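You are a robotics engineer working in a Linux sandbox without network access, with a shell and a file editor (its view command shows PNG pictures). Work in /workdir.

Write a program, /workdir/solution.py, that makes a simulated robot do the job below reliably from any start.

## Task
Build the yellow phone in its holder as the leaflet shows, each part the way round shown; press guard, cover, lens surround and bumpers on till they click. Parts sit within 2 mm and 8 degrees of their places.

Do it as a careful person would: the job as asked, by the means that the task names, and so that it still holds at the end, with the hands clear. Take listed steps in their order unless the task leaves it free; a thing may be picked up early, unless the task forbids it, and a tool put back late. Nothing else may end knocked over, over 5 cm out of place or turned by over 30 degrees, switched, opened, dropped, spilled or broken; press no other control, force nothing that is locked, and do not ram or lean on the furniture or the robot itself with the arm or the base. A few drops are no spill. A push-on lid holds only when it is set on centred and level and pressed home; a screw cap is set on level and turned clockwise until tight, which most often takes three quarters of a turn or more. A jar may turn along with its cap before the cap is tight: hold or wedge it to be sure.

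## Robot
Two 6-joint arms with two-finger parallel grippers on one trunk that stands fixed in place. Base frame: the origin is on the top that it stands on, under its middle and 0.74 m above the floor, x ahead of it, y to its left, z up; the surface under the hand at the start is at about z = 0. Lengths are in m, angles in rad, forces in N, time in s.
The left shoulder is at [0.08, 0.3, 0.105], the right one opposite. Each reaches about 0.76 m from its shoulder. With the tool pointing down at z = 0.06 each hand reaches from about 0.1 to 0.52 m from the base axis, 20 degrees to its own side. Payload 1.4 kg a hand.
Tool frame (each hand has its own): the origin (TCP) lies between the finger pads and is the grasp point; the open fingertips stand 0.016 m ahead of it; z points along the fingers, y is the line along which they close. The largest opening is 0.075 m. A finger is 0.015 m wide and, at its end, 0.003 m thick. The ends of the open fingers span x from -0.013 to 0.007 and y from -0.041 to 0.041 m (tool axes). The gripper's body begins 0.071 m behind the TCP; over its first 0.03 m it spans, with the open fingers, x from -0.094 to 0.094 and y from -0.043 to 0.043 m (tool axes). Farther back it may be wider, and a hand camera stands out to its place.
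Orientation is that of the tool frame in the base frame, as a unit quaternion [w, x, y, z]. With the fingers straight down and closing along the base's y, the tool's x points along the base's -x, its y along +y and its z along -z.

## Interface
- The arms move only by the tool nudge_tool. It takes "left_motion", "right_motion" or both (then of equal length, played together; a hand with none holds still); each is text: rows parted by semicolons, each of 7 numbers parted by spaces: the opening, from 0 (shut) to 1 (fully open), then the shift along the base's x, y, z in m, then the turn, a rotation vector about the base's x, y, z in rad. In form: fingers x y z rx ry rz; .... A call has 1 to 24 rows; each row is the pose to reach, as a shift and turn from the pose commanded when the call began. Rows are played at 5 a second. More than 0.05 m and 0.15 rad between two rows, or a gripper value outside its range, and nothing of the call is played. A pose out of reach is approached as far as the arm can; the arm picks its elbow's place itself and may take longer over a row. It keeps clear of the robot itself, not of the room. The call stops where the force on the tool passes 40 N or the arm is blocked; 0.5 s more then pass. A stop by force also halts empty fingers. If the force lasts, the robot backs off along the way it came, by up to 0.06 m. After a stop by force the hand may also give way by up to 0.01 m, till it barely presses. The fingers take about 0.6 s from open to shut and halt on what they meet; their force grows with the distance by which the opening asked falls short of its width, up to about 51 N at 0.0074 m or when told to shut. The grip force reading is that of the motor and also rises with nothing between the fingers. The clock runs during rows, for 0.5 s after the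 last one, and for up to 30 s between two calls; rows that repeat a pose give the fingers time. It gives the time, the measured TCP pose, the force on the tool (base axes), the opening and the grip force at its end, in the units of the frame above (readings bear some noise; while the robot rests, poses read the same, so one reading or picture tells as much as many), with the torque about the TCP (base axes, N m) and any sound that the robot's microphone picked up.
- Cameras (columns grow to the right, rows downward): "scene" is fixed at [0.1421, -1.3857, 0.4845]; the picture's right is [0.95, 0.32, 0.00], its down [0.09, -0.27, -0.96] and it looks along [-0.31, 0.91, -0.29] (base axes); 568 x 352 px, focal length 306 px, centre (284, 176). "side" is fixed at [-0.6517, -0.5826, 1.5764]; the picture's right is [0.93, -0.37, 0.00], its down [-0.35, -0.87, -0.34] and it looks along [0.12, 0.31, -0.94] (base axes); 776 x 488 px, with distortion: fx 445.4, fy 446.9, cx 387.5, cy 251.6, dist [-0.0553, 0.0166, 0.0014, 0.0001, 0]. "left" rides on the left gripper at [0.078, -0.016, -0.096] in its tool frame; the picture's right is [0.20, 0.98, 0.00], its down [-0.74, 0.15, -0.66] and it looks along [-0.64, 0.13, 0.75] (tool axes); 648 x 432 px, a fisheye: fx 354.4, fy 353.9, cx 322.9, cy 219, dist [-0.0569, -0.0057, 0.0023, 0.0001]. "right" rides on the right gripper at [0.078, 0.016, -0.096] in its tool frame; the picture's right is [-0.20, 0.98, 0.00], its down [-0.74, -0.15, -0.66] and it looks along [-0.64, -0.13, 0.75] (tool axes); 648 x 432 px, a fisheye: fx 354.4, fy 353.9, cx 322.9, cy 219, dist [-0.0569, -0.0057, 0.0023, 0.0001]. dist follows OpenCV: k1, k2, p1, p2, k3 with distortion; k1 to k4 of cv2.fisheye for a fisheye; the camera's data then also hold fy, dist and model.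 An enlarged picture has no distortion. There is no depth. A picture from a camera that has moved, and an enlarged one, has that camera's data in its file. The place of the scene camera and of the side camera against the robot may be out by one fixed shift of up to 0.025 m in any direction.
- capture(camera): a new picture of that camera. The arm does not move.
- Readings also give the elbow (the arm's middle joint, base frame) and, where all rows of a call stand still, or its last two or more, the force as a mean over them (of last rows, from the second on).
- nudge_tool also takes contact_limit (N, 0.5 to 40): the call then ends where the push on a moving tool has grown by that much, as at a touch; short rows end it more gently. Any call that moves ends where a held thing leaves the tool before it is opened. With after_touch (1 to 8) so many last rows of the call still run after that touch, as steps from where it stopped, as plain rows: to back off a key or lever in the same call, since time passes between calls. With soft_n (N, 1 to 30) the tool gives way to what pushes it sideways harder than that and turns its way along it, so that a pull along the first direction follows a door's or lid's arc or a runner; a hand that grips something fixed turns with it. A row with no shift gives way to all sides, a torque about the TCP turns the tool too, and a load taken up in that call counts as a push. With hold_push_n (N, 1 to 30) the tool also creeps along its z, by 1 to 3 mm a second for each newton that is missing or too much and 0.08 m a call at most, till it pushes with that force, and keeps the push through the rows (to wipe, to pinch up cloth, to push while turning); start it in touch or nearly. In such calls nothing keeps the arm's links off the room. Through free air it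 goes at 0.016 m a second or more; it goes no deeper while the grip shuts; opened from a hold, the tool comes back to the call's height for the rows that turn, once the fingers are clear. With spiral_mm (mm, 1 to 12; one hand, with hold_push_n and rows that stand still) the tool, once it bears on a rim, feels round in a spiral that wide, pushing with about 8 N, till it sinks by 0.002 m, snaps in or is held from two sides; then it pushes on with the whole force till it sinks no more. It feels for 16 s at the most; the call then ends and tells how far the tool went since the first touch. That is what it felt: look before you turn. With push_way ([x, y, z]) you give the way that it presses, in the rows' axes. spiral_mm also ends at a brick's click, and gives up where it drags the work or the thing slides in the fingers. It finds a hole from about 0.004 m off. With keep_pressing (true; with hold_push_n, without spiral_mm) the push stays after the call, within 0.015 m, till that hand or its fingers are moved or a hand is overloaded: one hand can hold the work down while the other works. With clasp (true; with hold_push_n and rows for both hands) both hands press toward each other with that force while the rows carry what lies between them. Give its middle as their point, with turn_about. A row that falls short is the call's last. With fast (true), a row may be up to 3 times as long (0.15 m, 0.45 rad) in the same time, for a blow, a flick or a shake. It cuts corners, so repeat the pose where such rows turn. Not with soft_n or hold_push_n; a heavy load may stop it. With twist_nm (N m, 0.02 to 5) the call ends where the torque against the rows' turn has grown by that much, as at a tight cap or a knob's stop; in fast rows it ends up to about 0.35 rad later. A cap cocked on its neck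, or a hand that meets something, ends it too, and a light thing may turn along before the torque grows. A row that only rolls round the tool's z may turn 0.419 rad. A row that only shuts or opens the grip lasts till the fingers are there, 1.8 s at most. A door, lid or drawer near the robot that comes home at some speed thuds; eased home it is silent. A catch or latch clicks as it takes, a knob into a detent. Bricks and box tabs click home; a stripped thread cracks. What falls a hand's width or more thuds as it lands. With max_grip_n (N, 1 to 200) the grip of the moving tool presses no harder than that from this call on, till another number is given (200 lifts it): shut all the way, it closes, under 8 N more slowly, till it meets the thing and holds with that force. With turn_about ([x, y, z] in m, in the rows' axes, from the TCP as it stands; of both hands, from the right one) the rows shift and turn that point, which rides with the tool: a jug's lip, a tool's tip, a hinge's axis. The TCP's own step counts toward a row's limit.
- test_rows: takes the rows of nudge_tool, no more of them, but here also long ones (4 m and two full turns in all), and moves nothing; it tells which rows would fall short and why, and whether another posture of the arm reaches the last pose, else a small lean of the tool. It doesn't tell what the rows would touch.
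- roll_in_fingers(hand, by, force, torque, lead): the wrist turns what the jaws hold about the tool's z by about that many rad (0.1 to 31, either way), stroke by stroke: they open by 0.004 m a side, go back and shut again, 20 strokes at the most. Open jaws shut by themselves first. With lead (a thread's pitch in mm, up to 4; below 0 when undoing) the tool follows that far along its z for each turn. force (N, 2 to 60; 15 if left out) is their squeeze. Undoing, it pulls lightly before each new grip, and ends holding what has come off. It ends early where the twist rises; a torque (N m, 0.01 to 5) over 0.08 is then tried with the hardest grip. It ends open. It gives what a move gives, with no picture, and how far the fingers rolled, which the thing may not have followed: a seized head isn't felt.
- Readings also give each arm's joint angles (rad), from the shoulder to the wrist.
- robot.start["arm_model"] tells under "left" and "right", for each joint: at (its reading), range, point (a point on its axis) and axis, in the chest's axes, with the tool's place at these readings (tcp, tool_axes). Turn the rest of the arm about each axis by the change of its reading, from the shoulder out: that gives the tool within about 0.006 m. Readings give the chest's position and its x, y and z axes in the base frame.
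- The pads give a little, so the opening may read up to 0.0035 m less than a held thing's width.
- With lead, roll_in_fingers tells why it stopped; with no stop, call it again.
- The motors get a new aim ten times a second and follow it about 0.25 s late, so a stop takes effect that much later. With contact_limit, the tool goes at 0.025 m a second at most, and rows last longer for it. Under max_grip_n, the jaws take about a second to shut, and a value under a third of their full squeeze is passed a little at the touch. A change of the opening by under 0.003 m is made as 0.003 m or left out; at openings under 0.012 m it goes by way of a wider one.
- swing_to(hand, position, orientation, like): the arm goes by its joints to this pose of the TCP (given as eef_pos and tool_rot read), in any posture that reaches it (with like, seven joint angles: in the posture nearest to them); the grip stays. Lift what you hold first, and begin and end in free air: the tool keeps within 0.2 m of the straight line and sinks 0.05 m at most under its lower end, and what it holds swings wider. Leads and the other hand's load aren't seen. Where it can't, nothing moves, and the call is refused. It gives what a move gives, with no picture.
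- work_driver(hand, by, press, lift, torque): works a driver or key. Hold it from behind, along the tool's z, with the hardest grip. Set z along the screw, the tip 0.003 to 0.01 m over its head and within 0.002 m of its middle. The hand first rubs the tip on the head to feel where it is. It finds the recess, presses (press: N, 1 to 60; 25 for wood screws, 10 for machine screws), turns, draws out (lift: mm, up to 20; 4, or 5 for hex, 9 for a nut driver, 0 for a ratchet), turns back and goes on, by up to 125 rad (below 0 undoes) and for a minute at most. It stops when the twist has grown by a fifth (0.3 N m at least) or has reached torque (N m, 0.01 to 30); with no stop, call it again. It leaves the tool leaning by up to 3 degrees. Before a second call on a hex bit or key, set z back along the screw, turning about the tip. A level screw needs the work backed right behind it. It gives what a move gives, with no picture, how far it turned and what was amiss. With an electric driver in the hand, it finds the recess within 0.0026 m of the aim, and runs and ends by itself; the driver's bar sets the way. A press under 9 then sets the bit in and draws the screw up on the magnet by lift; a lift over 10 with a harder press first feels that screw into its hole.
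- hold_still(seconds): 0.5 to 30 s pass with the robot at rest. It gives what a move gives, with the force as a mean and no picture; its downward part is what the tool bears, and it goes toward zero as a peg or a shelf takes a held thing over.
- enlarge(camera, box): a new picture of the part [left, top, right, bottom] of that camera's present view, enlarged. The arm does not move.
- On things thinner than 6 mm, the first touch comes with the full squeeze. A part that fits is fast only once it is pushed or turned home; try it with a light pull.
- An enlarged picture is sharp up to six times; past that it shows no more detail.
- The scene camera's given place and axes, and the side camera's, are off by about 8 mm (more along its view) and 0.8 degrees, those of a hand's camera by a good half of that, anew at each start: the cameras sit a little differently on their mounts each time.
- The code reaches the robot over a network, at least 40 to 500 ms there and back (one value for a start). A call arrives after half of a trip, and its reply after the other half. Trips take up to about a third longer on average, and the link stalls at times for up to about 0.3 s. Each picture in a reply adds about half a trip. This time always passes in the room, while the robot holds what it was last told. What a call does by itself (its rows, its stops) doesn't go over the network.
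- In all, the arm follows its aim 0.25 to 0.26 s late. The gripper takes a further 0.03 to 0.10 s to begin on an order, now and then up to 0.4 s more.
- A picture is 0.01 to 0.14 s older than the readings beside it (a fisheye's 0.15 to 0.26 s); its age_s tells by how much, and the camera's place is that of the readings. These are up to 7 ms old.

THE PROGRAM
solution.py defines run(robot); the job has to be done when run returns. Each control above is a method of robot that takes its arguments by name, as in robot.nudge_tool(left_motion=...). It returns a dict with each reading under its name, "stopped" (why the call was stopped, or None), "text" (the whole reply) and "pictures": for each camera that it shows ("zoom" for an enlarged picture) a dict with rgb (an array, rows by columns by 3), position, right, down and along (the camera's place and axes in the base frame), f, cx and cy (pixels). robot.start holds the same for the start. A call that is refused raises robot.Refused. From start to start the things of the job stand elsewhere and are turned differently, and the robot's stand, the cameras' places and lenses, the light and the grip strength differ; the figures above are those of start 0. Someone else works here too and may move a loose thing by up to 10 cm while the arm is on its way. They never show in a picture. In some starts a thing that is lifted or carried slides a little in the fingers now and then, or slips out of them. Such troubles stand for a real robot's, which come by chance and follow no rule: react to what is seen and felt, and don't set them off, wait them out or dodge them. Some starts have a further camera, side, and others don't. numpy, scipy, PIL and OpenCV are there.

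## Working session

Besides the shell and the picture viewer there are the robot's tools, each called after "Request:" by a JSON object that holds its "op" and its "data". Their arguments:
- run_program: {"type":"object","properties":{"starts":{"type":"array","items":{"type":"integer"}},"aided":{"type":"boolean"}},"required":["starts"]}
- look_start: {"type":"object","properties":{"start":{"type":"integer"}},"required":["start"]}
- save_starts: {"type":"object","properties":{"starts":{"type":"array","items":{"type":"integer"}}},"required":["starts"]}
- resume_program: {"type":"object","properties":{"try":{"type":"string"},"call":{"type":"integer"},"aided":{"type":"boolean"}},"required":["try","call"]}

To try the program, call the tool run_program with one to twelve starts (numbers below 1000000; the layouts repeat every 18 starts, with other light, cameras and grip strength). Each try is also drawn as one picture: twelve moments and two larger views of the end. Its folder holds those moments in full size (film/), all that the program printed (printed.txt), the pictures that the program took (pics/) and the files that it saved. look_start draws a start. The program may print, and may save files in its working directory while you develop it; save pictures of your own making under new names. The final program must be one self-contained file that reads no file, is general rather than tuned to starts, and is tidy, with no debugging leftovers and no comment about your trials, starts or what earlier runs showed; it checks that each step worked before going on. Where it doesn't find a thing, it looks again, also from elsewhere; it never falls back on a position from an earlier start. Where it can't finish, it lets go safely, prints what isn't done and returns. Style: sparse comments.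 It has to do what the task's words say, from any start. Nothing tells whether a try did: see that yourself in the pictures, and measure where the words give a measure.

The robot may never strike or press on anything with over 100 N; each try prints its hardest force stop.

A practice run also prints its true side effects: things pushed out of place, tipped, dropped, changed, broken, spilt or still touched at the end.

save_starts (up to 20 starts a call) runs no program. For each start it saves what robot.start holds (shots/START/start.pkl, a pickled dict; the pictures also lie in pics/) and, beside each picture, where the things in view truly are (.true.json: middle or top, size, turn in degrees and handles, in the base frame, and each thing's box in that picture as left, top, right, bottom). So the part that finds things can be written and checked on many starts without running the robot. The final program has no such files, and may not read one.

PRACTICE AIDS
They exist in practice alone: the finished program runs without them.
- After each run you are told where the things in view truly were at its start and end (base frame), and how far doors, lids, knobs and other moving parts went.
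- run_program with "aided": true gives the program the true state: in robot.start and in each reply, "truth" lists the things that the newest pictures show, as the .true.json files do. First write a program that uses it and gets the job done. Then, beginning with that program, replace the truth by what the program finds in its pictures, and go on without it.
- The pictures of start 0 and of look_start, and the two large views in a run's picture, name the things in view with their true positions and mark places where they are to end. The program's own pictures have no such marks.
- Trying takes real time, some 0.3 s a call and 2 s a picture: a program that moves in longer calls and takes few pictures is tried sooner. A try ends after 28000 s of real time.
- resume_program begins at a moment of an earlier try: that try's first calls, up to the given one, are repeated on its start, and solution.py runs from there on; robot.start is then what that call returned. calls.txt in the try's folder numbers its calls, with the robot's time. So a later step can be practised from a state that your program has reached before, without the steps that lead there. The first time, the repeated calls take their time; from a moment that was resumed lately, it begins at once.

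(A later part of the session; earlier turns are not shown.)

```bash
cd /workdir; for s in 4 8; do echo == $s; grep -n "FLIP\|=====\|!!!\|pressed\|  left \|BROKEN\|LOST" runs/043_start$s/trace.txt | cut -c1-230 | head -50; done
```

```text
== 4
138:FLIP logic board seen 0 true 0 [ 80.24 135.25  17.22]
139:FLIP  move left c7.8 tilts 45 60 w 25.0 drop 12 [-96.55 -48.    35.68]
175:.205 l 4  [-94.2 -46.3  82.1] off [ -4.   -2.  -25.1] [ 1.5 -0.6 -1.2] F [ 0.5 -0.2  0.5] op 24.2 BROKEN ["left hand out of reach, approached as far as the arm can: row 4 (row 4: the arm would meet the robot's body; short by 0
176:.206 l 2  [-94.7 -46.4  81.9] off [ -3.5  -1.9 -24.8] [ 1.4 -0.6 -1.2] F [1.1 0.1 0.9] op 24.2 BROKEN ["left hand out of reach, approached as far as the arm can: row 1 (row 1: the arm would meet the robot's body; short by 0.00
177:.207 l 2  [-87.8 -49.   69.3] off [-10.4   0.7 -12.1] [-0.3 -0.3 -0.1] F [-1.7 -0.4 -0.7] op 24.2 BROKEN ["left hand out of reach, approached as far as the arm can: row 2 (row 2: the arm would meet the robot's body; short by 0
178:FLIP trouble the left hand did not get to [-98. -48.  57.]
179:.208 l 3  [-91.2 -40.9  81.7] off [ -8.3  16.4 -25. ] [-0.4  0.1 -0. ] F [-0.1 -1.2 -0.1] op 24.2 BROKEN ["left hand out of reach, approached as far as the arm can: row 2 (row 2: the arm would meet the robot's body; short by 0
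180:.209 l 2  [-91.2 -40.9  81.7] off [ -8.3  16.4 -25. ] [-0.4  0.1 -0. ] F [ 0.1 -0.6 -0.6] op 24.2 BROKEN ["left hand out of reach, approached as far as the arm can: row 1 (row 1: the arm would meet the robot's body; short by 0
181:.210 l 2  [-91.3 -35.9  80.7] off [ -8.2  11.4 -24. ] [-0.5  0.1 -0. ] F [-0.2 -0.9 -0.8] op 24.2 BROKEN ["left hand out of reach, approached as far as the arm can: row 1 (row 1: the arm would meet the robot's body; short by 0
182:.210 l 2  [-88.  -24.6  71.7] off [-11.6   0.1 -15. ] [0.4 0.2 0.2] F [-0.1 -1.1  1. ] op 24.2 BROKEN ["left hand out of reach, approached as far as the arm can: row 2 (row 2: the arm would meet the robot's body; short by 0.01
202:FLIP logic board seen 0 true 0 [-99.18 -24.84  10.5 ]
203:FLIP trouble list index out of range
208:FLIP logic board seen 0 true 0 [-99.17 -24.87  10.5 ]
209:FLIP trouble list index out of range
214:FLIP logic board seen 0 true 0 [-99.14 -24.91  10.5 ]
215:FLIP trouble list index out of range
220:FLIP logic board seen 0 true 0 [-99.19 -24.87  10.5 ]
221:FLIP trouble list index out of range
226:===== logic board left final cost 12.7 hold [ 0.   0.  -0.2] tilts 8.103207011345148e-05 8.100507889707842e-05 25.0 28.0 [ 0.   34.43 13.3 ]
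331:  left logic board [-0.8 34.3 15. ] t1 y0 w404 sh0.09 su0.60 [-0.77 -0.1   0.18] [0.78 0.13 0.07]
339:  pressed 0 high 0.39 0.39 [ 1.53 -0.65]
348:FLIP guard seen 0 true 0 [ 80.2  204.81  17.79]
349:FLIP  move left c5.5 tilts 45 60 w 28.1 drop 11 [-96.31 -48.    36.47]
379:.469 l 4  [-94.8 -46.9  78.9] off [ -3.   -1.5 -21.6] [ 0.8 -0.8 -1.1] F [0.5 1.  0.2] op 27.0 BROKEN ["left hand out of reach, approached as far as the arm can: row 4 (row 4: the arm would meet the robot's body; short by 0.02
380:.470 l 2  [-94.3 -47.7  77.5] off [ -3.5  -0.7 -20.2] [ 0.6 -0.7 -0.7] F [ 0.1 -1.1  0.9] op 27.0 BROKEN ["left hand out of reach, approached as far as the arm can: row 1 (row 1: the arm would meet the robot's body; short by 0
381:.471 l 2  [-87.5 -47.9  67.5] off [-10.3  -0.6 -10.1] [-0.2 -0.1  0. ] F [0.  0.1 0.3] op 27.0 BROKEN ["left hand out of reach, approached as far as the arm can: row 2 (row 2: the arm would meet the robot's body; short by 0.01
382:FLIP trouble the left hand did not get to [-98. -48.  57.]
383:.472 l 3  [-91.7 -40.2  82.7] off [ -7.7  15.4 -25.5] [-0.6  0.1 -0.2] F [-0.5 -0.1 -1.3] op 27.0 BROKEN ["left hand out of reach, approached as far as the arm can: row 2 (row 2: the arm would meet the robot's body; short by 0
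384:.472 l 2  [-91.7 -40.3  82.7] off [ -7.7  15.5 -25.5] [-0.6  0.1 -0.2] F [ 0.  -0.2  0.2] op 27.0 BROKEN ["left hand out of reach, approached as far as the arm can: row 1 (row 1: the arm would meet the robot's body; short by 0
385:.473 l 2  [-92.3 -37.8  82.6] off [ -7.1  13.  -25.4] [-0.4  0.1 -0.2] F [-0.5 -0.7  0. ] op 27.0 BROKEN ["left hand out of reach, approached as far as the arm can: row 1 (row 1: the arm would meet the robot's body; short by 0
386:.474 l 2  [-86.7 -24.1  71.4] off [-12.8  -0.7 -14.2] [0.5 0.3 0.2] F [-0.3 -0.3  0. ] op 27.0 BROKEN ["left hand out of reach, approached as far as the arm can: row 2 (row 2: the arm would meet the robot's body; short by 0.01
406:FLIP guard seen 0 true 0 [-96.22 -24.56  10.75]
407:FLIP  move left c14.0 tilts 34 71 w 28.1 drop 20 [-96.54 -24.85  36.47]
467:.612 l 3  [-104.1  -21.1   64. ] off [ 3.1 -1.1  1.8] [0.3 1.7 0.9] F [-0.2  0.1  1.6] op 27.3 BROKEN ['stopped in row 3 (left hand): the force on the tool passed its limit at 40 N (the readings are from after the stop); the c
482:FLIP guard seen 0 true 180 [-122.68   -9.41   10.72]
488:===== guard left final cost 1.6 hold [-0.  -0.   1.1] tilts 0.004098070280349475 0.007849227863971464 28.1 38.1 [ 0.   34.43 17.2 ]
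573:  left guard [-0.1 33.  19. ] t2 y179 w967 sh-0.01 su0.95 [-0.06 -1.45  0.01] [-2.17 -0.19 -0.51]
589:  pressed 0 0 False left
593:  left guard [ 0.2 32.9 19. ] t2 y-180 w1038 sh-0.01 su0.94 [ 0.25 -1.64  0.07] [-1.99 -0.18  0.01]
595:!!! the guard did not go home
608:===== guard right relay cost 14.6 hold [3.67 0.   1.92] tilts 34.01094229942936 71.43725963757747 28.1 31.1 [-99.46 -48.85  35.56]
651:!!! the guard is not as it was
672:===== guard left relay cost 9.9 hold [ 5.17 -0.   -4.93] tilts 45.04509514272826 60.02075219883126 28.1 31.6 [-99.69 -48.    35.56]
699:.939 l 4  [-95.4 -44.9  83.4] off [ -3.2  -3.6 -26.2] [ 2.2 -0.6 -1.8] F [0.6 1.3 0.7] op 27.0 BROKEN ["left hand out of reach, approached as far as the arm can: row 4 (row 4: the arm would meet the robot's body; short by 0.02
700:.940 l 2  [-94.3 -47.5  80.3] off [ -4.1  -1.  -23.1] [ 0.8 -0.3 -0.4] F [ 1.3 -0.2  0.6] op 27.0 BROKEN ["left hand out of reach, approached as far as the arm can: row 2 (row 2: the arm would meet the robot's body; short by 0
701:.941 l 2  [-88.  -48.6  68.6] off [-10.4  -0.  -11.3] [ 0.4  0.1 -0. ] F [0.1 0.4 0.4] op 27.0 BROKEN ["left hand out of reach, approached as far as the arm can: row 2 (row 2: the arm would meet the robot's body; short by 0.01
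702:!!! the left hand did not get to [-98. -48.  57.]
703:.942 l 3  [-91.5 -38.7  81.1] off [ -5.1  13.8 -23.2] [-0.2  0.1 -0.1] F [-0.6 -1.1  0.2] op 27.0 BROKEN ["left hand out of reach, approached as far as the arm can: row 2 (row 2: the arm would meet the robot's body; short by 0
704:.943 l 2  [-91.9 -38.3  81.1] off [ -4.7  13.4 -23.2] [-0.4  0.1 -0.1] F [ 0.  -2.7  0.2] op 27.0 BROKEN ["left hand out of reach, approached as far as the arm can: row 1 (row 1: the arm would meet the robot's body; short by 0
705:.944 l 2  [-91.8 -38.3  81. ] off [ -4.8  13.4 -23.1] [-0.4  0.1 -0.1] F [-0.3 -0.4 -0.5] op 27.0 BROKEN ["left hand out of reach, approached as far as the arm can: row 1 (row 1: the arm would meet the robot's body; short by 0
== 8
138:FLIP logic board seen 0 true 0 [ 80.09 135.28  17.45]
139:FLIP  move left c7.2 tilts 45 60 w 25.0 drop 12 [ -60.55 -132.     35.68]
186:FLIP logic board seen 180 true 180 [ -84.67 -132.16   10.42]
192:===== logic board right relay cost 13.4 hold [3.   0.   2.93] tilts 34.00000782885792 70.96776435116841 25.0 28.5 [ -63.45 -132.     35.37]
244:===== logic board left final cost 12.7 hold [ 0.   0.  -0.2] tilts 8.103207011345148e-05 8.105005926495323e-05 25.0 28.0 [ 0.   34.43 13.3 ]
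350:  left logic board [ 0.1 34.7 14.9] t0 y-0 w624 sh0.09 su0.66 [0.08 0.23 0.05] [ 0.2   0.11 -0.01]
359:  pressed 0 high 0.15 0.15 [ 1.49 -1.32]
368:FLIP guard seen 0 true 0 [ 80.21 204.81  17.79]
369:FLIP  move left c4.9 tilts 45 60 w 28.1 drop 11 [ -60.31 -132.     36.47]
417:FLIP guard seen 0 true 180 [ -83.75 -131.16   10.75]
423:===== guard left final cost 1.5 hold [0.  0.  1.1] tilts 8.103207011345148e-05 8.104106518658227e-05 28.1 38.1 [ 0.   34.43 17.2 ]
532:  left guard [ 0.1 33.3 19.3] t2 y0 w1065 sh-0.03 su0.96 [ 0.14 -1.19  0.32] [-1.99  0.15  0.01]
547:  pressed 0 0 False left
551:  left guard [-0.2 33.3 19.5] t2 y-0 w1076 sh-0.01 su0.95 [-0.18 -1.22  0.57] [-1.89  0.19  0.  ]
553:!!! the guard did not go home
559:===== guard right relay cost 13.5 hold [-2.25 -0.    2.5 ] tilts 45.000000426084625 60.02373761864794 28.1 31.1 [ -63.69 -132.     35.56]
617:===== guard left final cost 1.5 hold [-0.  -0.   1.1] tilts 8.103207011345148e-05 8.103207011345148e-05 28.1 38.1 [ 0.   34.43 17.2 ]
684:!!! the fingers did not get hold of the guard
692:===== guard left final cost 2.2 hold [-0.   -0.    1.11] tilts 0.018153443395391378 0.01774703301595082 28.1 38.1 [ 0.   34.43 17.2 ]
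760:!!! the fingers did not get hold of the guard
761:.1174 l 3  [ -84.6 -129.4  111.5] off [ -1.4  -1.4 -31.7] [-1.8 -0.5  0.1] F [-1.7  1.2 -0.9] op 0.0 BROKEN ['left hand out of reach, approached as far as the arm can: row 3 (row 3: joint 4 at its end (1 is at the shoulder); s
769:===== guard left final cost 6.2 hold [6.5  0.   1.11] tilts 0.019086703476915545 0.020701361138492302 55.0 65.0 [ 0.   34.43 17.2 ]
822:  left guard [ 0.1 34.6 20.5] t0 y180 w931 sh-0.09 su0.91 [0.06 0.2  1.6 ] [-0.15  0.01 -0.05]
836:  pressed 0 0 True left
```

```bash
cd /workdir; sed -n 458,482p runs/043_start4/trace.txt | cut -c1-200; sed -n 705,740p runs/043_start4/trace.txt | cut -c1-200; sed -n 670,690p runs/043_start8/trace.txt | cut -c1-200
```

```text
  track guard [-96.1 -25.   10.7] t0 y-1 w2325 sh0.82 su0.90 [ 0.01  0.01 -0.01] [ 0.    0.   -0.03]
  [pic 64 track]
  miss [-1.2  -0.43  0.84]
.602 l 2 {'max_grip_n': 18} [-99.9 -26.4  13.5] off [-0.1  1.2 -1. ] [0.2 0.2 0.1] F [-1.1  1.1  3. ] op 27.3  
.603 l 2  [-99.9 -26.2  13.4] off [-0.1  1.  -0.9] [0.2 0.2 0.1] F [-1.2 -0.3  4.1] op 27.3  
  held 27.3 28.1
.604 l 3  [-100.8  -24.1   13.7] off [ 0.9 -1.9  7.7] [-0.8 -0.6 -0. ] F [ 0.4  0.6 -0.5] op 27.3  
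.605 l 2  [-102.5  -21.5   32.8] off [ 1.5 -2.8  9.3] [-0.8 -1.2  0.1] F [ 0.1 -0.4 -0.5] op 27.3  
.610 l 24  [-103.1  -19.    72.4] off [ 2.3 -2.   7. ] [0.6 1.2 0.7] F [-0.6 -1.2  1.2] op 27.3  
.612 l 3  [-104.1  -21.1   64. ] off [ 3.1 -1.1  1.8] [0.3 1.7 0.9] F [-0.2  0.1  1.6] op 27.3 BROKEN ['stopped in row 3 (left hand): the force on the tool passed its limit at 40 N (the readings are f
.613 l 2  [-101.7  -20.9   63.6] off [ 0.7 -1.3  2.2] [-0.3  0.1  0.1] F [ 0.1 -0.9 -0.4] op 27.3  
.614 l 2 {'max_grip_n': 200} [-102.2  -19.8   63.5] off [ 1.1 -2.4  2.4] [-0.3 -0.2  0.2] F [-0.9  0.9 -0.7] op 30.4  
.615 l 2  [-102.2  -19.8   63.5] off [ 1.1 -2.4  2.4] [-0.3 -0.2  0.2] F [ 0.1 -0.1 -0.3] op 30.4  
.616 l 4  [-102.4  -18.6   75.3] off [ 0.2 -1.2  2.2] [ 0.  -0.1 -0. ] F [-0.4  0.4 -1.4] op 30.4  
.619 l 12  [-98.2 -22.9  65.2] off [ 0.1 -1.1  0.5] [-0.2  0.1 -0.2] F [-1.3  2.5 -0.6] op 74.9  
.620 l 2  [-98.  -23.1  65.3] off [ 0.  -0.9  0.4] [-0.1  0.2 -0.2] F [-0.5  1.1  0.4] op 74.9  
  rig 0.87 244 [-0.22 -0.28 -1.62] [ 0.39  0.18 -0.08] sd [0.2  0.21 0.27]
  inspect guard [-124.6   -8.4   10.7] t0 y150 w1422 sh0.66 su0.56
  [pic 65 inspect]
.625 l 11  [-99.2 -24.3  64.6] off [1.2 0.4 1.2] [-0.3 -0.1  0.2] F [-1.4  1.5 -1. ] op 74.9  
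.626 l 2  [-99.  -24.3  64.7] off [1.  0.3 1.1] [-0.3 -0.1  0.2] F [-0.2  0.3  0.2] op 74.9  
  rig 0.86 238 [-0.45 -0.65 -1.17] [ 0.27  0.14 -0.05] sd [0.16 0.24 0.3 ]
  inspect guard [-122.7   -9.4   10.7] t0 y150 w2623 sh0.82 su0.92
  [pic 66 inspect]
FLIP guard seen 0 true 180 [-122.68   -9.41   10.72]
.944 l 2  [-91.8 -38.3  81. ] off [ -4.8  13.4 -23.1] [-0.4  0.1 -0.1] F [-0.3 -0.4 -0.5] op 27.0 BROKEN ["left hand out of reach, approached as far as the arm can: row 1 (row 1: the arm would meet th
.945 l 2  [-87.8 -23.4  71.6] off [ -8.9  -1.3 -13.8] [-0.  0. -0.] F [ 0.  -0.3 -0.2] op 27.0 BROKEN ["left hand out of reach, approached as far as the arm can: row 2 (row 2: the arm would meet the r
.950 l 24  [-93.3  -9.7  45. ] off [-0.   0.4  0.3] [-0.6 -0.2  0.3] F [-1.1 -0.1  0. ] op 27.0  
.951 l 3  [-89.7 -23.9  40.5] off [-0.4 -0.1  1.4] [-0.3 -0.1  0.2] F [-0.6 -1.9 -0.4] op 27.0  
.952 l 3  [-89.4 -24.3  26.7] off [-0.7  0.3 -1.9] [0.1 0.  0.2] F [-0.7  0.2  0.1] op 27.0  
  rig 0.24 287 [-1.76 -0.39 -3.45] [ 0.41 -0.05  0.12] sd [0.57 0.16 0.13]
  slide guard [-95.4 -24.3  25. ] t178 y-1 w79 sh-0.05 su0.73 [1.93 0.05 0.78] [ 0.03  0.61 -0.08]
  in hand guard [-95.3 -24.3  25. ] t178 y-1 w76 sh-0.05 su0.72 [-0.01  0.02  0.07] [ 0.02  0.06 -0.04]
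  [pic 94 in hand]
.957 l 16  [-88.5 -25.1  16.9] off [-0.9  0.7 -1.2] [-0.   0.  -0.1] F [-0.7 -0.8  0. ] op 27.0  
.961 l 16  [-89.2 -25.4  16.7] off [-0.2  1.1 -1. ] [ 0.1  0.1 -0.1] F [ 1.   0.6 -0.2] op 27.0  
.965 l 16  [-89.  -25.   16.7] off [-0.4  0.7 -1. ] [ 0.2  0.2 -0.1] F [-0.5  0.1  0.7] op 27.0  
.968 l 16  [-87.9 -25.3  17. ] off [-1.5  0.9 -1.2] [0.2 0.  0.1] F [-0.7 -1.8  1.3] op 27.0  
.970 l 4  [-88.4 -25.6  16.8] off [-1.   1.2 -4.2] [0.1 0.1 0.2] F [-0.1  1.9  2.2] op 27.3  
.971 l 2 {'max_grip_n': 200} [-88.4 -26.7  16.8] off [-1.   2.2 -4.2] [0.5 0.2 0.1] F [-1.1  0.5  0.9] op 31.2  
.972 l 2  [-88.4 -26.6  16.7] off [-1.   2.1 -4.1] [0.5 0.2 0.1] F [-0.5  0.1  1.1] op 31.2  
.974 l 7  [-88.3 -24.7  29. ] off [-0.1 -1.2  1.7] [-0.5 -0.4  0. ] F [-0.5  0.1  0.1] op 31.2  
.975 l 1  [-87.8 -24.5  40.1] off [-0.5  0.4  1.9] [-0.1  0.   0. ] F [-0.7 -0.4 -0.3] op 31.2  
.978 l 12  [-93.9 -24.7  71.1] off [-0.4 -0.8 -1.1] [-0.4  0.3 -0.1] F [-0.7  1.1 -0.5] op 74.9  
.979 l 2  [-93.9 -24.8  71.2] off [-0.4 -0.7 -1.2] [-0.4  0.3 -0. ] F [-1.1  0.8 -0.6] op 74.9  
  rig 0.85 268 [-0.74 -0.53 -0.76] [ 0.51 -0.35  0.07] sd [0.2  0.21 0.23]
  inspect guard [-94.8 -25.7  10.8] t0 y-1 w2094 sh0.82 su0.70
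  [pic 95 inspect]
===== guard left relay cost 14.0 hold [3.79 0.   1.75] tilts 34.00000000003993 71.00000000010282 28.1 31.1 [-99.46 -23.15  35.56]
.983 l 2  [-94.6 -25.8  70.3] off [-0.4 -0.3 -1. ] [-0.1  0.2 -0.1] F [-1.   1.5 -0.6] op 31.2  
.988 l 19  [-97.9 -25.9  40.8] off [-1.   0.3  1.2] [-0.2  0.1  0. ] F [ 0.5 -0.9 -0.3] op 31.2  
.989 l 3  [-98.7 -26.8  30.8] off [-0.2  1.1 -0.9] [0.2 0.1 0.1] F [-0.6  0.3  1.3] op 31.2  
  rig 0.81 173 [-0.05 -0.52 -2.08] [ 0.32 -0.29  0.15] sd [0.15 0.18 0.26]
  track guard [-94.8 -25.7  10.8] t180 y-1 w1933 sh0.82 su1.00 [-0.02  0.02  0.01] [-0.   -0.    0.15]
  [pic 96 track]
.991 l 2  [-98.1 -26.5  21.8] off [-0.8  0.8 -1.5] [0.1 0.3 0. ] F [-0.5 -0.3 -0.6] op 31.2  
.994 l 16  [-98.5 -25.3  19.8] off [-0.4 -0.3  0.5] [-0.2  0.3  0. ] F [-0.2  0.6  0.2] op 31.2  
  rig 0.79 185 [-0.29 -0.23  0.07] [ 0.05 -0.08 -0.05] sd [0.07 0.1  0.18]
  track guard [-94.8 -25.8  10.8] t180 y-1 w2060 sh0.82 su1.00 [ 0.02 -0.04  0.01] [-0.   -0.   -0.03]
  [pic 97 track]
.996 l 3  [-98.7 -26.   13.9] off [-0.1  0.2 -2.1] [0.2 0.4 0.1] F [-0.3  0.4  0.5] op 31.2  
.1055 l 3  [ -78.5 -131.8   67.8] off [  0.4   1.2 -48.9] [2.1 1.  0.3] F [-0.2  0.4 -0.2] op 38.5  
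.1059 l 16  [ -78.6 -132.    70.3] off [  0.5   1.4 -51.4] [2.2 1.  0.3] F [-0.5  0.1  0.1] op 38.5  
  rig 0.84 272 [ 0.66  0.36 -0.35] [-0.01 -0.01  0.08] sd [0.13 0.14 0.16]
  track guard [ -78.  -130.7   10.8] t0 y180 w1026 sh0.54 su0.43 [-0.02  0.01  0.  ] [ 0.    0.   -0.04]
  [pic 90 track]
.1062 l 3  [ -77.9 -132.3   62.3] off [ -0.2   1.8 -52. ] [2.2 1.1 0.1] F [ 0.2 -0.5  0.4] op 38.5  
.1066 l 16  [ -78.5 -132.1   60.4] off [  0.4   1.5 -50.1] [2.2 1.  0.1] F [-0.6  0.5 -0.3] op 38.5  
  rig 0.84 275 [ 0.12 -0.14  0.2 ] [-0.01 -0.   -0.06] sd [0.11 0.12 0.16]
  track guard [ -78.  -130.7   10.8] t0 y180 w988 sh0.52 su0.44 [ 0.01 -0.01  0.  ] [0.   0.   0.03]
  [pic 91 track]
  miss [-0.36  1.47 50.51]
.1070 l 2 {'max_grip_n': 18} [ -78.  -132.    60.7] off [  0.1   1.3 -50.2] [2.1 1.  0.3] F [-0.6 -0.2 -0.7] op 0.0  
.1072 l 2  [ -78.  -132.    60.7] off [  0.1   1.3 -50.2] [2.1 1.  0.3] F [-0.1 -0.5 -0.3] op 0.0  
  held 0.0 28.1
!!! the fingers did not get hold of the guard
.1073 l 3  [ -77.  -131.9  126.3] off [ -1.1   0.8 -46.2] [1.8 0.8 0. ] F [-1.4  0.4 -0.9] op 0.0  
.1077 l 13  [-48.  348.5 189.4] off [ -4.3   2.6 -52.3] [1.1 1.9 0.2] F [ 1.2 -0.9  0.4] op 74.5  
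.1080 r 13  [ -78.7 -132.6   63.5] off [0.7 1.8 2.3] [ 0.2  0.1 -0.4] F [-1.3 -2.2 -0.8] op 74.9  
.1081 r 2  [ -79.1 -132.3   63.7] off [1.1 1.6 2. ] [ 0.4 -0.  -0.4] F [-1.2 -0.7  0.2] op 74.9  
  rig 0.80 263 [ 0.51 -0.18  0.18] [-0.13 -0.05 -0.14] sd [0.16 0.17 0.18]
  inspect guard [ -85.7 -130.6   10.8] t0 y-0 w2170 sh0.82 su0.75
```

```bash
cd /workdir; sed -n 596,668p runs/043_start8/trace.txt | cut -c1-330
```

```text
.955 r 24  [ -58.3 -124.3   85.4] off [1.2 1.9 3.4] [ 0.3  0.3 -0.1] F [ 0.5 -1.8  0.3] op 26.9  
.957 r 4  [ -66.6 -130.7   54.5] off [ 1.4 -1.4  2.9] [-0.2  0.2 -0.1] F [-0.3 -1.1  1.3] op 26.9  
.958 r 2  [ -66.9 -130.6   54.6] off [ 1.7 -1.4  2.8] [-0.1  0.2 -0.2] F [ 0.6 -0.2 -0.2] op 26.9  
.959 r 2 {'max_grip_n': 200} [ -67.  -131.1   54.8] off [ 1.8 -1.   2.5] [-0.2  0.4 -0.1] F [0.4 0.2 1.2] op 31.1  
.961 r 2  [ -67.  -131.1   54.8] off [ 1.8 -1.   2.5] [-0.2  0.4 -0.1] F [-0.6 -0.1 -0.1] op 31.1  
.962 r 4  [ -68.4 -132.8   64. ] off [1.4 1.6 4.7] [ 0.5  0.2 -0.3] F [-0.9  2.4 -1.3] op 31.1  
.967 r 21  [ -63.3 -134.3   63.9] off [1.3 2.3 1.9] [ 0.5  0.3 -0.8] F [-0.6 -1.4 -0.9] op 74.9  
.969 r 2  [ -63.  -133.4   63.9] off [0.9 1.5 1.7] [ 0.5 -0.  -0.6] F [-0.3  0.8  0.4] op 74.9  
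  rig 0.80 259 [0.03 0.34 0.3 ] [ 0.02 -0.1   0.03] sd [0.17 0.17 0.16]
  inspect guard [ -78.  -130.7   10.8] t1 y-0 w998 sh0.55 su0.32
  [pic 78 inspect]
.974 r 11  [ -61.6 -133.8   61.8] off [-0.4  1.8  3.9] [ 0.3  0.4 -0.2] F [ 1.8  3.5 -0.1] op 74.9  
.975 r 2  [ -61.9 -133.8   61.6] off [-0.1  1.8  4.1] [ 0.4  0.4 -0.1] F [-1.   0.8  0.6] op 74.9  
  rig 0.83 272 [ 0.68  0.1  -0.51] [-0.16 -0.09 -0.12] sd [0.15 0.13 0.16]
  inspect guard [ -77.8 -130.8   11.1] t0 y180 w1082 sh0.56 su0.46
  [pic 79 inspect]
.983 r 22  [ -64.1 -134.3   61.9] off [2.1 2.2 3.6] [ 0.1 -0.7 -0.7] F [-1.4 -1.7  0. ] op 74.9  
.985 r 2  [ -64.1 -134.2   61.9] off [2.1 2.1 3.6] [ 0.1 -0.6 -0.7] F [-0.4  0.   0.2] op 74.9  
  rig 0.81 280 [-0.3   0.55  0.22] [ 0.15 -0.24  0.05] sd [0.15 0.15 0.17]
  inspect guard [ -78.1 -130.5   11.1] t0 y180 w1053 sh0.56 su0.41
  [pic 80 inspect]
===== guard left final cost 1.5 hold [-0.  -0.   1.1] tilts 8.103207011345148e-05 8.103207011345148e-05 28.1 38.1 [ 0.   34.43 17.2 ]
.991 r 1  [ -65.1 -135.4   73.2] off [0.8 1.7 6.5] [ 0.3 -0.7 -0.5] F [-2.1 -1.4 -1.4] op 74.9  
.994 r 11  [ -54.7 -539.1  133.6] off [1.5 2.8 3.7] [-0.  -0.4 -0.2] F [ 1.8 -0.4  1.4] op 74.9  
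.995 l 2  [-51.5 352.2 185.6] off [ -0.8  -1.2 -48.4] [1.3 1.9 0.4] F [-0.6 -0.2 -0.6] op 38.5  
.999 l 14  [ -78.1 -133.3   94.8] off [ -0.1   2.9 -52.6] [2.5 0.8 0.4] F [-1.8  3.4 -1.1] op 38.5  
.1000 l 3  [ -79.3 -132.    77.3] off [  1.1   1.6 -49. ] [2.  0.5 0.3] F [ 1.  -1.5  1.2] op 38.5  
  rig 0.83 264 [-0.43 -0.34 -1.59] [ 0.22 -0.17 -0.1 ] sd [0.19 0.22 0.19]
  track guard [ -78.  -130.7   10.8] t0 y180 w1015 sh0.53 su0.44 [ 0.11 -0.15  0.  ] [0.   0.   0.08]
  [pic 81 track]
.1003 l 2  [ -78.5 -133.2   69.7] off [  0.4   2.6 -50.9] [2.2 0.7 0.2] F [ 2.1 -4.4  1.2] op 38.5  
.1007 l 16  [ -78.5 -131.9   67.8] off [  0.4   1.3 -49. ] [2.1 0.8 0.2] F [-1.1  0.   0.1] op 38.5  
  rig 0.86 286 [0.41 0.32 0.2 ] [0.09 0.   0.09] sd [0.12 0.14 0.16]
  track guard [ -78.  -130.7   10.8] t0 y180 w1016 sh0.53 su0.44 [-0.01  0.01  0.  ] [ 0.    0.   -0.05]
  [pic 82 track]
.1010 l 3  [ -76.9 -132.1   61.7] off [ -1.1   1.6 -51.4] [ 2.2  1.  -0.1] F [ 1.5 -2.9  1.8] op 38.5  
.1014 l 16  [ -77.8 -131.9   59.3] off [ -0.3   1.3 -49. ] [ 2.   0.9 -0.1] F [ 0.4 -1.   0.7] op 38.5  
  rig 0.84 271 [-0.28 -0.28 -0.05] [ 0.01 -0.01 -0.04] sd [0.11 0.12 0.15]
  track guard [ -78.  -130.7   10.8] t0 y180 w1002 sh0.52 su0.44 [ 0.   -0.02  0.  ] [0.   0.   0.02]
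  [pic 83 track]
  miss [-0.06  1.46 49.17]
.1016 l 3  [ -78.7 -132.    68.2] off [  0.6   1.4 -49.4] [1.9 0.8 0. ] F [-0.1  0.9 -0.6] op 38.5  
.1020 l 16  [ -76.8 -133.2   69.5] off [ -1.3   2.7 -50.7] [2.3 1.  0. ] F [ 0.  -0.2 -0.2] op 38.5  
  rig 0.85 280 [0.73 0.12 0.09] [-0.03 -0.04  0.13] sd [0.13 0.14 0.16]
  track guard [ -78.  -130.7   10.8] t0 y180 w1051 sh0.55 su0.44 [-0.02 -0.    0.  ] [ 0.    0.   -0.02]
  [pic 84 track]
.1023 l 3  [ -76.2 -132.6   61.7] off [ -1.9   2.  -51.4] [2.4 1.1 0.1] F [ 0.3 -1.3  0.8] op 38.5  
.1027 l 16  [ -77.3 -132.6   61.6] off [ -0.8   2.1 -51.3] [2.4 1.1 0.3] F [ 0.  -0.5  0.4] op 38.5  
  rig 0.84 280 [-0.34  0.27 -0.27] [ 0.08  0.03 -0.08] sd [0.11 0.12 0.15]
  track guard [ -78.  -130.7   10.8] t0 y180 w1003 sh0.53 su0.44 [0.01 0.   0.  ] [0.   0.   0.02]
  [pic 85 track]
  miss [ 0.36  1.63 51.21]
.1029 l 3  [ -77.7 -131.3   67.9] off [ -0.3   0.7 -49.1] [2.  0.9 0.4] F [-0.7  1.3 -0.6] op 38.5  
.1033 l 16  [ -77.9 -131.6   67.8] off [ -0.2   1.1 -49. ] [1.9 0.9 0.1] F [-1.5  0.5 -0.5] op 38.5  
  rig 0.84 273 [-0.5  -0.61  0.06] [-0.01  0.01 -0.11] sd [0.13 0.14 0.16]
  track guard [ -78.  -130.7   10.8] t0 y180 w1039 sh0.54 su0.45 [-0.  0.  0.] [0.   0.   0.01]
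  [pic 86 track]
.1036 l 3  [ -78.5 -132.    58.3] off [  0.5   1.4 -47.9] [2.  0.8 0.3] F [0.3 0.  0.2] op 38.5  
.1040 l 16  [ -78.2 -132.4   60.5] off [  0.1   1.9 -50.1] [2.2 1.  0.4] F [-0.6 -0.3  0.3] op 38.5  
  rig 0.85 279 [0.11 0.16 0.02] [0.07 0.04 0.06] sd [0.11 0.12 0.15]
  track guard [ -78.  -130.7   10.8] t0 y180 w1016 sh0.54 su0.44 [-0.01  0.    0.  ] [ 0.   -0.   -0.03]
  [pic 87 track]
  miss [-0.06  1.55 50.39]
.1042 l 3  [ -78.1 -132.2   67.1] off [  0.1   1.7 -48.3] [2.  0.9 0.3] F [-1.6  0.4 -0.6] op 38.5  
.1046 l 16  [ -77.8 -131.9   68.8] off [ -0.3   1.4 -50. ] [2.  0.9 0.2] F [-0.1 -0.8  0.4] op 38.5  
  rig 0.85 280 [ 0.21  0.15 -0.14] [-0.07 -0.03  0.05] sd [0.13 0.14 0.16]
  track guard [ -78.  -130.7   10.8] t0 y180 w1019 sh0.53 su0.44 [ 0.   -0.01  0.  ] [0.   0.   0.03]
  [pic 88 track]
.1049 l 3  [ -77.1 -131.9   61.2] off [ -1.    1.3 -50.8] [2.3 1.1 0.2] F [ 1.5 -3.2  0.6] op 38.5  
.1053 l 16  [ -77.3 -132.2   61.2] off [ -0.8   1.7 -50.8] [2.2 1.  0.2] F [-0.2 -0.4 -0.3] op 38.5  
  rig 0.84 279 [-0.42 -0.3   0.42] [-0.   -0.03 -0.1 ] sd [0.11 0.12 0.15]
  track guard [ -78.  -130.7   10.8] t0 y180 w1007 sh0.53 su0.44 [ 0.01 -0.    0.  ] [ 0.   -0.    0.01]
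  [pic 89 track]
```

```bash
cd /workdir; sed -n 548,597p runs/043_start8/trace.txt | cut -c1-400
```

```text
.874 l 13  [ -1.6  32.8 127.9] off [  0.2   2.2 -47.6] [ 1.9  0.5 -0.1] F [ 0.4 -0.6 -0.7] op 0.0  
.875 l 2  [ -1.2  32.8 129.2] off [ -0.2   2.2 -48.9] [ 2.2  0.9 -0.2] F [ 0.2 -0.6  0.9] op 74.5  
  rig 1.00 218 [-1.2  -0.62  0.27] [ 0.03  0.06 -0.41] sd [0.26 0.33 0.36]
  left guard [-0.2 33.3 19.5] t2 y-0 w1076 sh-0.01 su0.95 [-0.18 -1.22  0.57] [-1.89  0.19  0.  ]
  [pic 72 left]
!!! the guard did not go home
.878 l 5  [ -0.2  32.7 126. ] off [ -0.2   0.8 -51.4] [ 2.6 -0.3 -0.3] F [ 3.  -2.3  1.6] op 74.5  
.879 l 2  [ -0.7  31.9 125.8] off [  0.3   1.5 -51.2] [ 2.5 -0.3  0. ] F [-0.4  0.3 -0.1] op 74.5  
  rig 0.97 201 [0.14 0.87 0.32] [ 0.06 -0.06  0.31] sd [0.66 0.39 0.61]
  inspect guard [ 0.1 33.3 18.9] t0 y0 w925 sh-0.02 su0.90
  [pic 73 inspect]
===== guard right relay cost 13.5 hold [-2.25 -0.    2.5 ] tilts 45.000000426084625 60.02373761864794 28.1 31.1 [ -63.69 -132.     35.56]
.885 l 11  [-50.5 352.6 185.5] off [ -1.9  -1.5 -48.4] [1.1 2.1 0.5] F [ 2.2 -0.1  2. ] op 74.5  
.887 r 2  [ -53.  -537.9  135.8] off [-0.4  1.8  1.8] [ 0.5  0.4 -0.1] F [-0.3  0.4 -0.5] op 30.8  
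.891 r 16  [-3.3 32.  39.7] off [-0.   1.3  2.3] [ 0.4  0.5 -0.4] F [-1.5 -4.3  0.6] op 30.8  
.892 r 2  [-3.4 33.3 39.6] off [ 0.1 -0.  -0.6] [ 0.1  0.6 -0.5] F [ 0.  -0.3  0.1] op 30.8  
  rig 0.78 198 [-0.74  0.08 -2.68] [0.07 0.17 0.27] sd [0.86 0.17 0.25]
  track guard [-0.6 33.6 18.9] t180 y-1 w278 sh-0.01 su0.86 [-0.66  0.28 -0.01] [ 0.   -0.   -0.61]
  [pic 74 track]
.894 r 2  [-4.2 32.2 28.7] off [0.2 1.4 0.7] [ 0.2  0.6 -0.4] F [-0.8 -3.9 -0.3] op 30.8  
.898 r 16  [-3.6 31.7 27.4] off [-0.4  1.8  2. ] [ 0.4  0.6 -0.1] F [-1.2 -0.9  0.3] op 30.8  
.902 r 16  [-3.6 33.  28. ] off [-0.3  0.6  1.4] [0.  0.1 0. ] F [-0.2 -1.3 -1.1] op 30.8  
.907 r 16  [-3.9 33.  27. ] off [-0.1  0.6  2.3] [ 0.2  0.  -0. ] F [-0.7  0.5  0.3] op 30.8  
  rig 0.76 180 [-0.14 -0.26 -0.1 ] [-0.06 -0.04  0.06] sd [0.71 0.12 0.16]
  track guard [-0.7 33.  18.9] t180 y-1 w138 sh-0.03 su0.73 [-0.17 -0.59 -0.01] [ 0.01  0.01 -0.03]
  [pic 75 track]
.909 r 4  [-3.  33.7 20.8] off [-1.1 -0.7  0.1] [-0.4  0.7  0. ] F [0.7 1.  1.4] op 30.8  
.913 r 16  [-2.9 33.1 21.2] off [-1.2 -0.1 -0.3] [-0.   0.7 -0. ] F [0.3 1.2 0. ] op 30.8  
.918 r 16  [-3.  32.8 21.2] off [-1.1  0.2 -0.3] [-0.   0.7  0.1] F [-0.6  0.1  0.1] op 30.8  
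.922 r 16  [-2.7 33.6 20.9] off [-1.4 -0.7  0. ] [-0.4  0.6  0.1] F [-0.6 -1.2  1.1] op 30.8  
.926 r 16  [-3.9 31.7 21.3] off [-0.3  1.3 -0.4] [-0.1  0.3 -0.1] F [-0.5 -0.2  1.3] op 30.8  
  rig 0.79 178 [0.17 0.32 0.24] [-0.09  0.11  0.09] sd [0.88 0.16 0.16]
  track guard [-1.2 33.3 18.9] t180 y-0 w103 sh-0.05 su0.77 [-0.44  0.36 -0.  ] [-0.    0.01  0.45]
  [pic 76 track]
  miss [ 1.13  1.32 -0.08]
.931 r 16  [-4.4 33.1 21.5] off [-0.1  0.3 -0.7] [-0.   0.3  0.2] F [ 0.2 -1.  -0.6] op 30.8  
.935 r 16  [-3.9 32.9 21.5] off [-0.6  0.5 -0.6] [-0.   0.3  0.2] F [-0.6 -0.4  0.2] op 30.8  
.939 r 16  [-4.7 34.2 21.6] off [ 0.2 -0.8 -0.8] [0.3 0.  0. ] F [0.  0.6 0.8] op 30.8  
.943 r 16  [-4.6 33.  21.5] off [ 0.1  0.4 -0.7] [0.2 0.1 0. ] F [0.1 0.5 1.6] op 30.8  
  rig 0.70 160 [ 0.14 -0.38 -0.  ] [0.12 0.02 0.01] sd [0.87 0.15 0.16]
  track guard [-1.6 33.4 18.9] t180 y0 w95 sh-0.05 su0.76 [-0.38  0.08 -0.  ] [-0.    0.01  0.21]
  [pic 77 track]
  miss [0.83 0.84 0.19]
.945 r 2 {'max_grip_n': 18} [-4.2 32.7 21.4] off [-0.3  0.1 -0.5] [0.1 0.1 0. ] F [ 0.7 -0.2  1. ] op 26.9  
.947 r 2  [-4.2 32.7 21.4] off [-0.3  0.1 -0.5] [0.1 0.1 0. ] F [-0.2  0.9  0.7] op 26.9  
  held 26.9 28.1
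.948 r 3  [-4.7 31.4 26.3] off [0.5 1.4 3. ] [ 0.6 -0.2  0. ] F [ 0.6  0.  -1.3] op 26.9  
.949 r 2  [-5.3 30.  37.5] off [0.7 1.6 4.4] [ 0.7 -0.3  0.1] F [-0.4  0.1 -0.3] op 26.9  
.955 r 24  [ -58.3 -124.3   85.4] off [1.2 1.9 3.4] [ 0.3  0.3 -0.1] F [ 0.5 -1.8  0.3] op 26.9  
.957 r 4  [ -66.6 -130.7   54.5] off [ 1.4 -1.4  2.9] [-0.2  0.2 -0.1] F [-0.3 -1.1  1.3] op 26.9  
```

```bash
cd /workdir; sed -n 532,549p runs/043_start8/trace.txt | cut -c1-600; grep -h "stops so far\|commanded pose is now" runs/*/trace.txt | sed 's/.*\[\(.\)stopped/\1stopped/; s/[0-9.]\+/N/g' | cut -c1-220 | sort | uniq -c | sort -rn | head
```

```text
  left guard [ 0.1 33.3 19.3] t2 y0 w1065 sh-0.03 su0.96 [ 0.14 -1.19  0.32] [-1.99  0.15  0.01]
  [pic 71 left]
.844 l 2  [-0.6 34.6 27.3] off [ 0.6 -0.2  2.3] [-0.  -0.4 -0. ] F [ 0.   1.9 -1.4] op 0.0  
  rig 0.79 136 [-0.16  0.3   0.17] [0.04 0.01 0.15] sd [0.37 0.35 0.75]
.849 l 16  [-0.4 35.3 22.8] off [ 0.5 -0.9  1.8] [-0.  -0.3 -0.2] F [ 0.7  0.5 -0.2] op 0.0  
.853 l 16  [ 0.6 33.9 26.9] off [-0.6  0.5 -2.1] [0.3 0.1 0.2] F [-0.9 -0.6  0.8] op 0.0  
.856 l 7  [ 1.5 34.1 20.3] off [-1.5  0.4 -4.5] [0.3 0.4 0. ] F [0.6 0.2 2.5] op 0.0  
.857 l 4  [ 1.3 33.7 19.9] off [ -1.3   0.8 -12.1] [0.5 0.5 0. ] F [1.  0.  7.7] op 0.0  
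.859 l 4  [ 1.5 33.6 19.4] off [ -1.5   0.9 -18.6] [1.  0.9 0.1] F [ 1.3  0.5 14.4] op 0.0  
.860 l 4  [ 1.5 33.5 19.3] off [ -1.5   1.  -25.4] [1.3 0.9 0.2] F [ 0.4  1.  16.1] op 0.0  
.862 l 4  [ 1.2 33.  18.9] off [ -1.2   1.5 -32. ] [1.7 1.  0.2] F [ 0.9  1.7 19.3] op 0.0  
.864 l 4  [ 1.1 32.8 18.7] off [ -1.2   1.8 -38.8] [2.1 1.1 0.1] F [-0.8  1.3 21.2] op 0.0  
.865 l 4  [ 1.  32.7 18.4] off [ -1.1   1.9 -45.4] [2.5 1.2 0. ] F [ 0.3  1.2 22. ] op 0.0  
.867 l 4  [ 0.2 33.  16. ] off [ -0.3   1.5 -50.1] [2.3 0.9 0.1] F [ 0.4  2.3 31.1] op 0.0  
.870 l 8  [-1.1 34.3 64.1] off [  0.9   0.3 -47.2] [ 2.   0.8 -0.1] F [ 0.3 -0.4 -0.7] op 0.0  
  pressed 0 0 False left
.874 l 13  [ -1.6  32.8 127.9] off [  0.2   2.2 -47.6] [ 1.9  0.5 -0.1] F [ 0.4 -0.6 -0.7] op 0.0  
.875 l 2  [ -1.2  32.8 129.2] off [ -0.2   2.2 -48.9] [ 2.2  0.9 -0.2] F [ 0.2 -0.6  0.9] op 74.5  
     91 'stopped in row N (right hand): the held thing left the tool; the commanded pose is now the measured one']
     43 'stopped in row N (left hand): the held thing left the tool; the commanded pose is now the measured one']
      8 'stopped in row N (left hand): the force on the tool passed its limit at N N (the readings are from after the stop); the commanded pose is now the measured one']
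      5 "stopped in row N (right hand): the arm was blocked (arm near the robot's body); the commanded pose is now the measured one"]
      4 'stopped in row N (right hand): the force on the tool passed its limit at N N (the readings are from after the stop); the commanded pose is now the measured one']
      2 N l N  [-N N N] off [N N N] [-N -N  N] F [-N  N -N] op N  ['stops so far: N, the hardest at N N']
      2 N l N  [-N N N] off [ N -N  N] [N N N] F [-N  N  N] op N  ['stops so far: N, the hardest at N N']
      2 N l N  [-N N N] off [ N  N -N ] [ N -N  N] F [-N  N  N] op N  ['stops so far: N, the hardest at N N']
      2 N l N  [-N N N ] off [ N -N -N] [N N N] F [-N  N -N] op N  ['stops so far: N, the hardest at N N']
      1 N r N {'max_grip_n': N} [-N -N N] off [N N N] [ N -N  N] F [-N  N -N] op N  ['stops so far: N, the hardest at N N']
```

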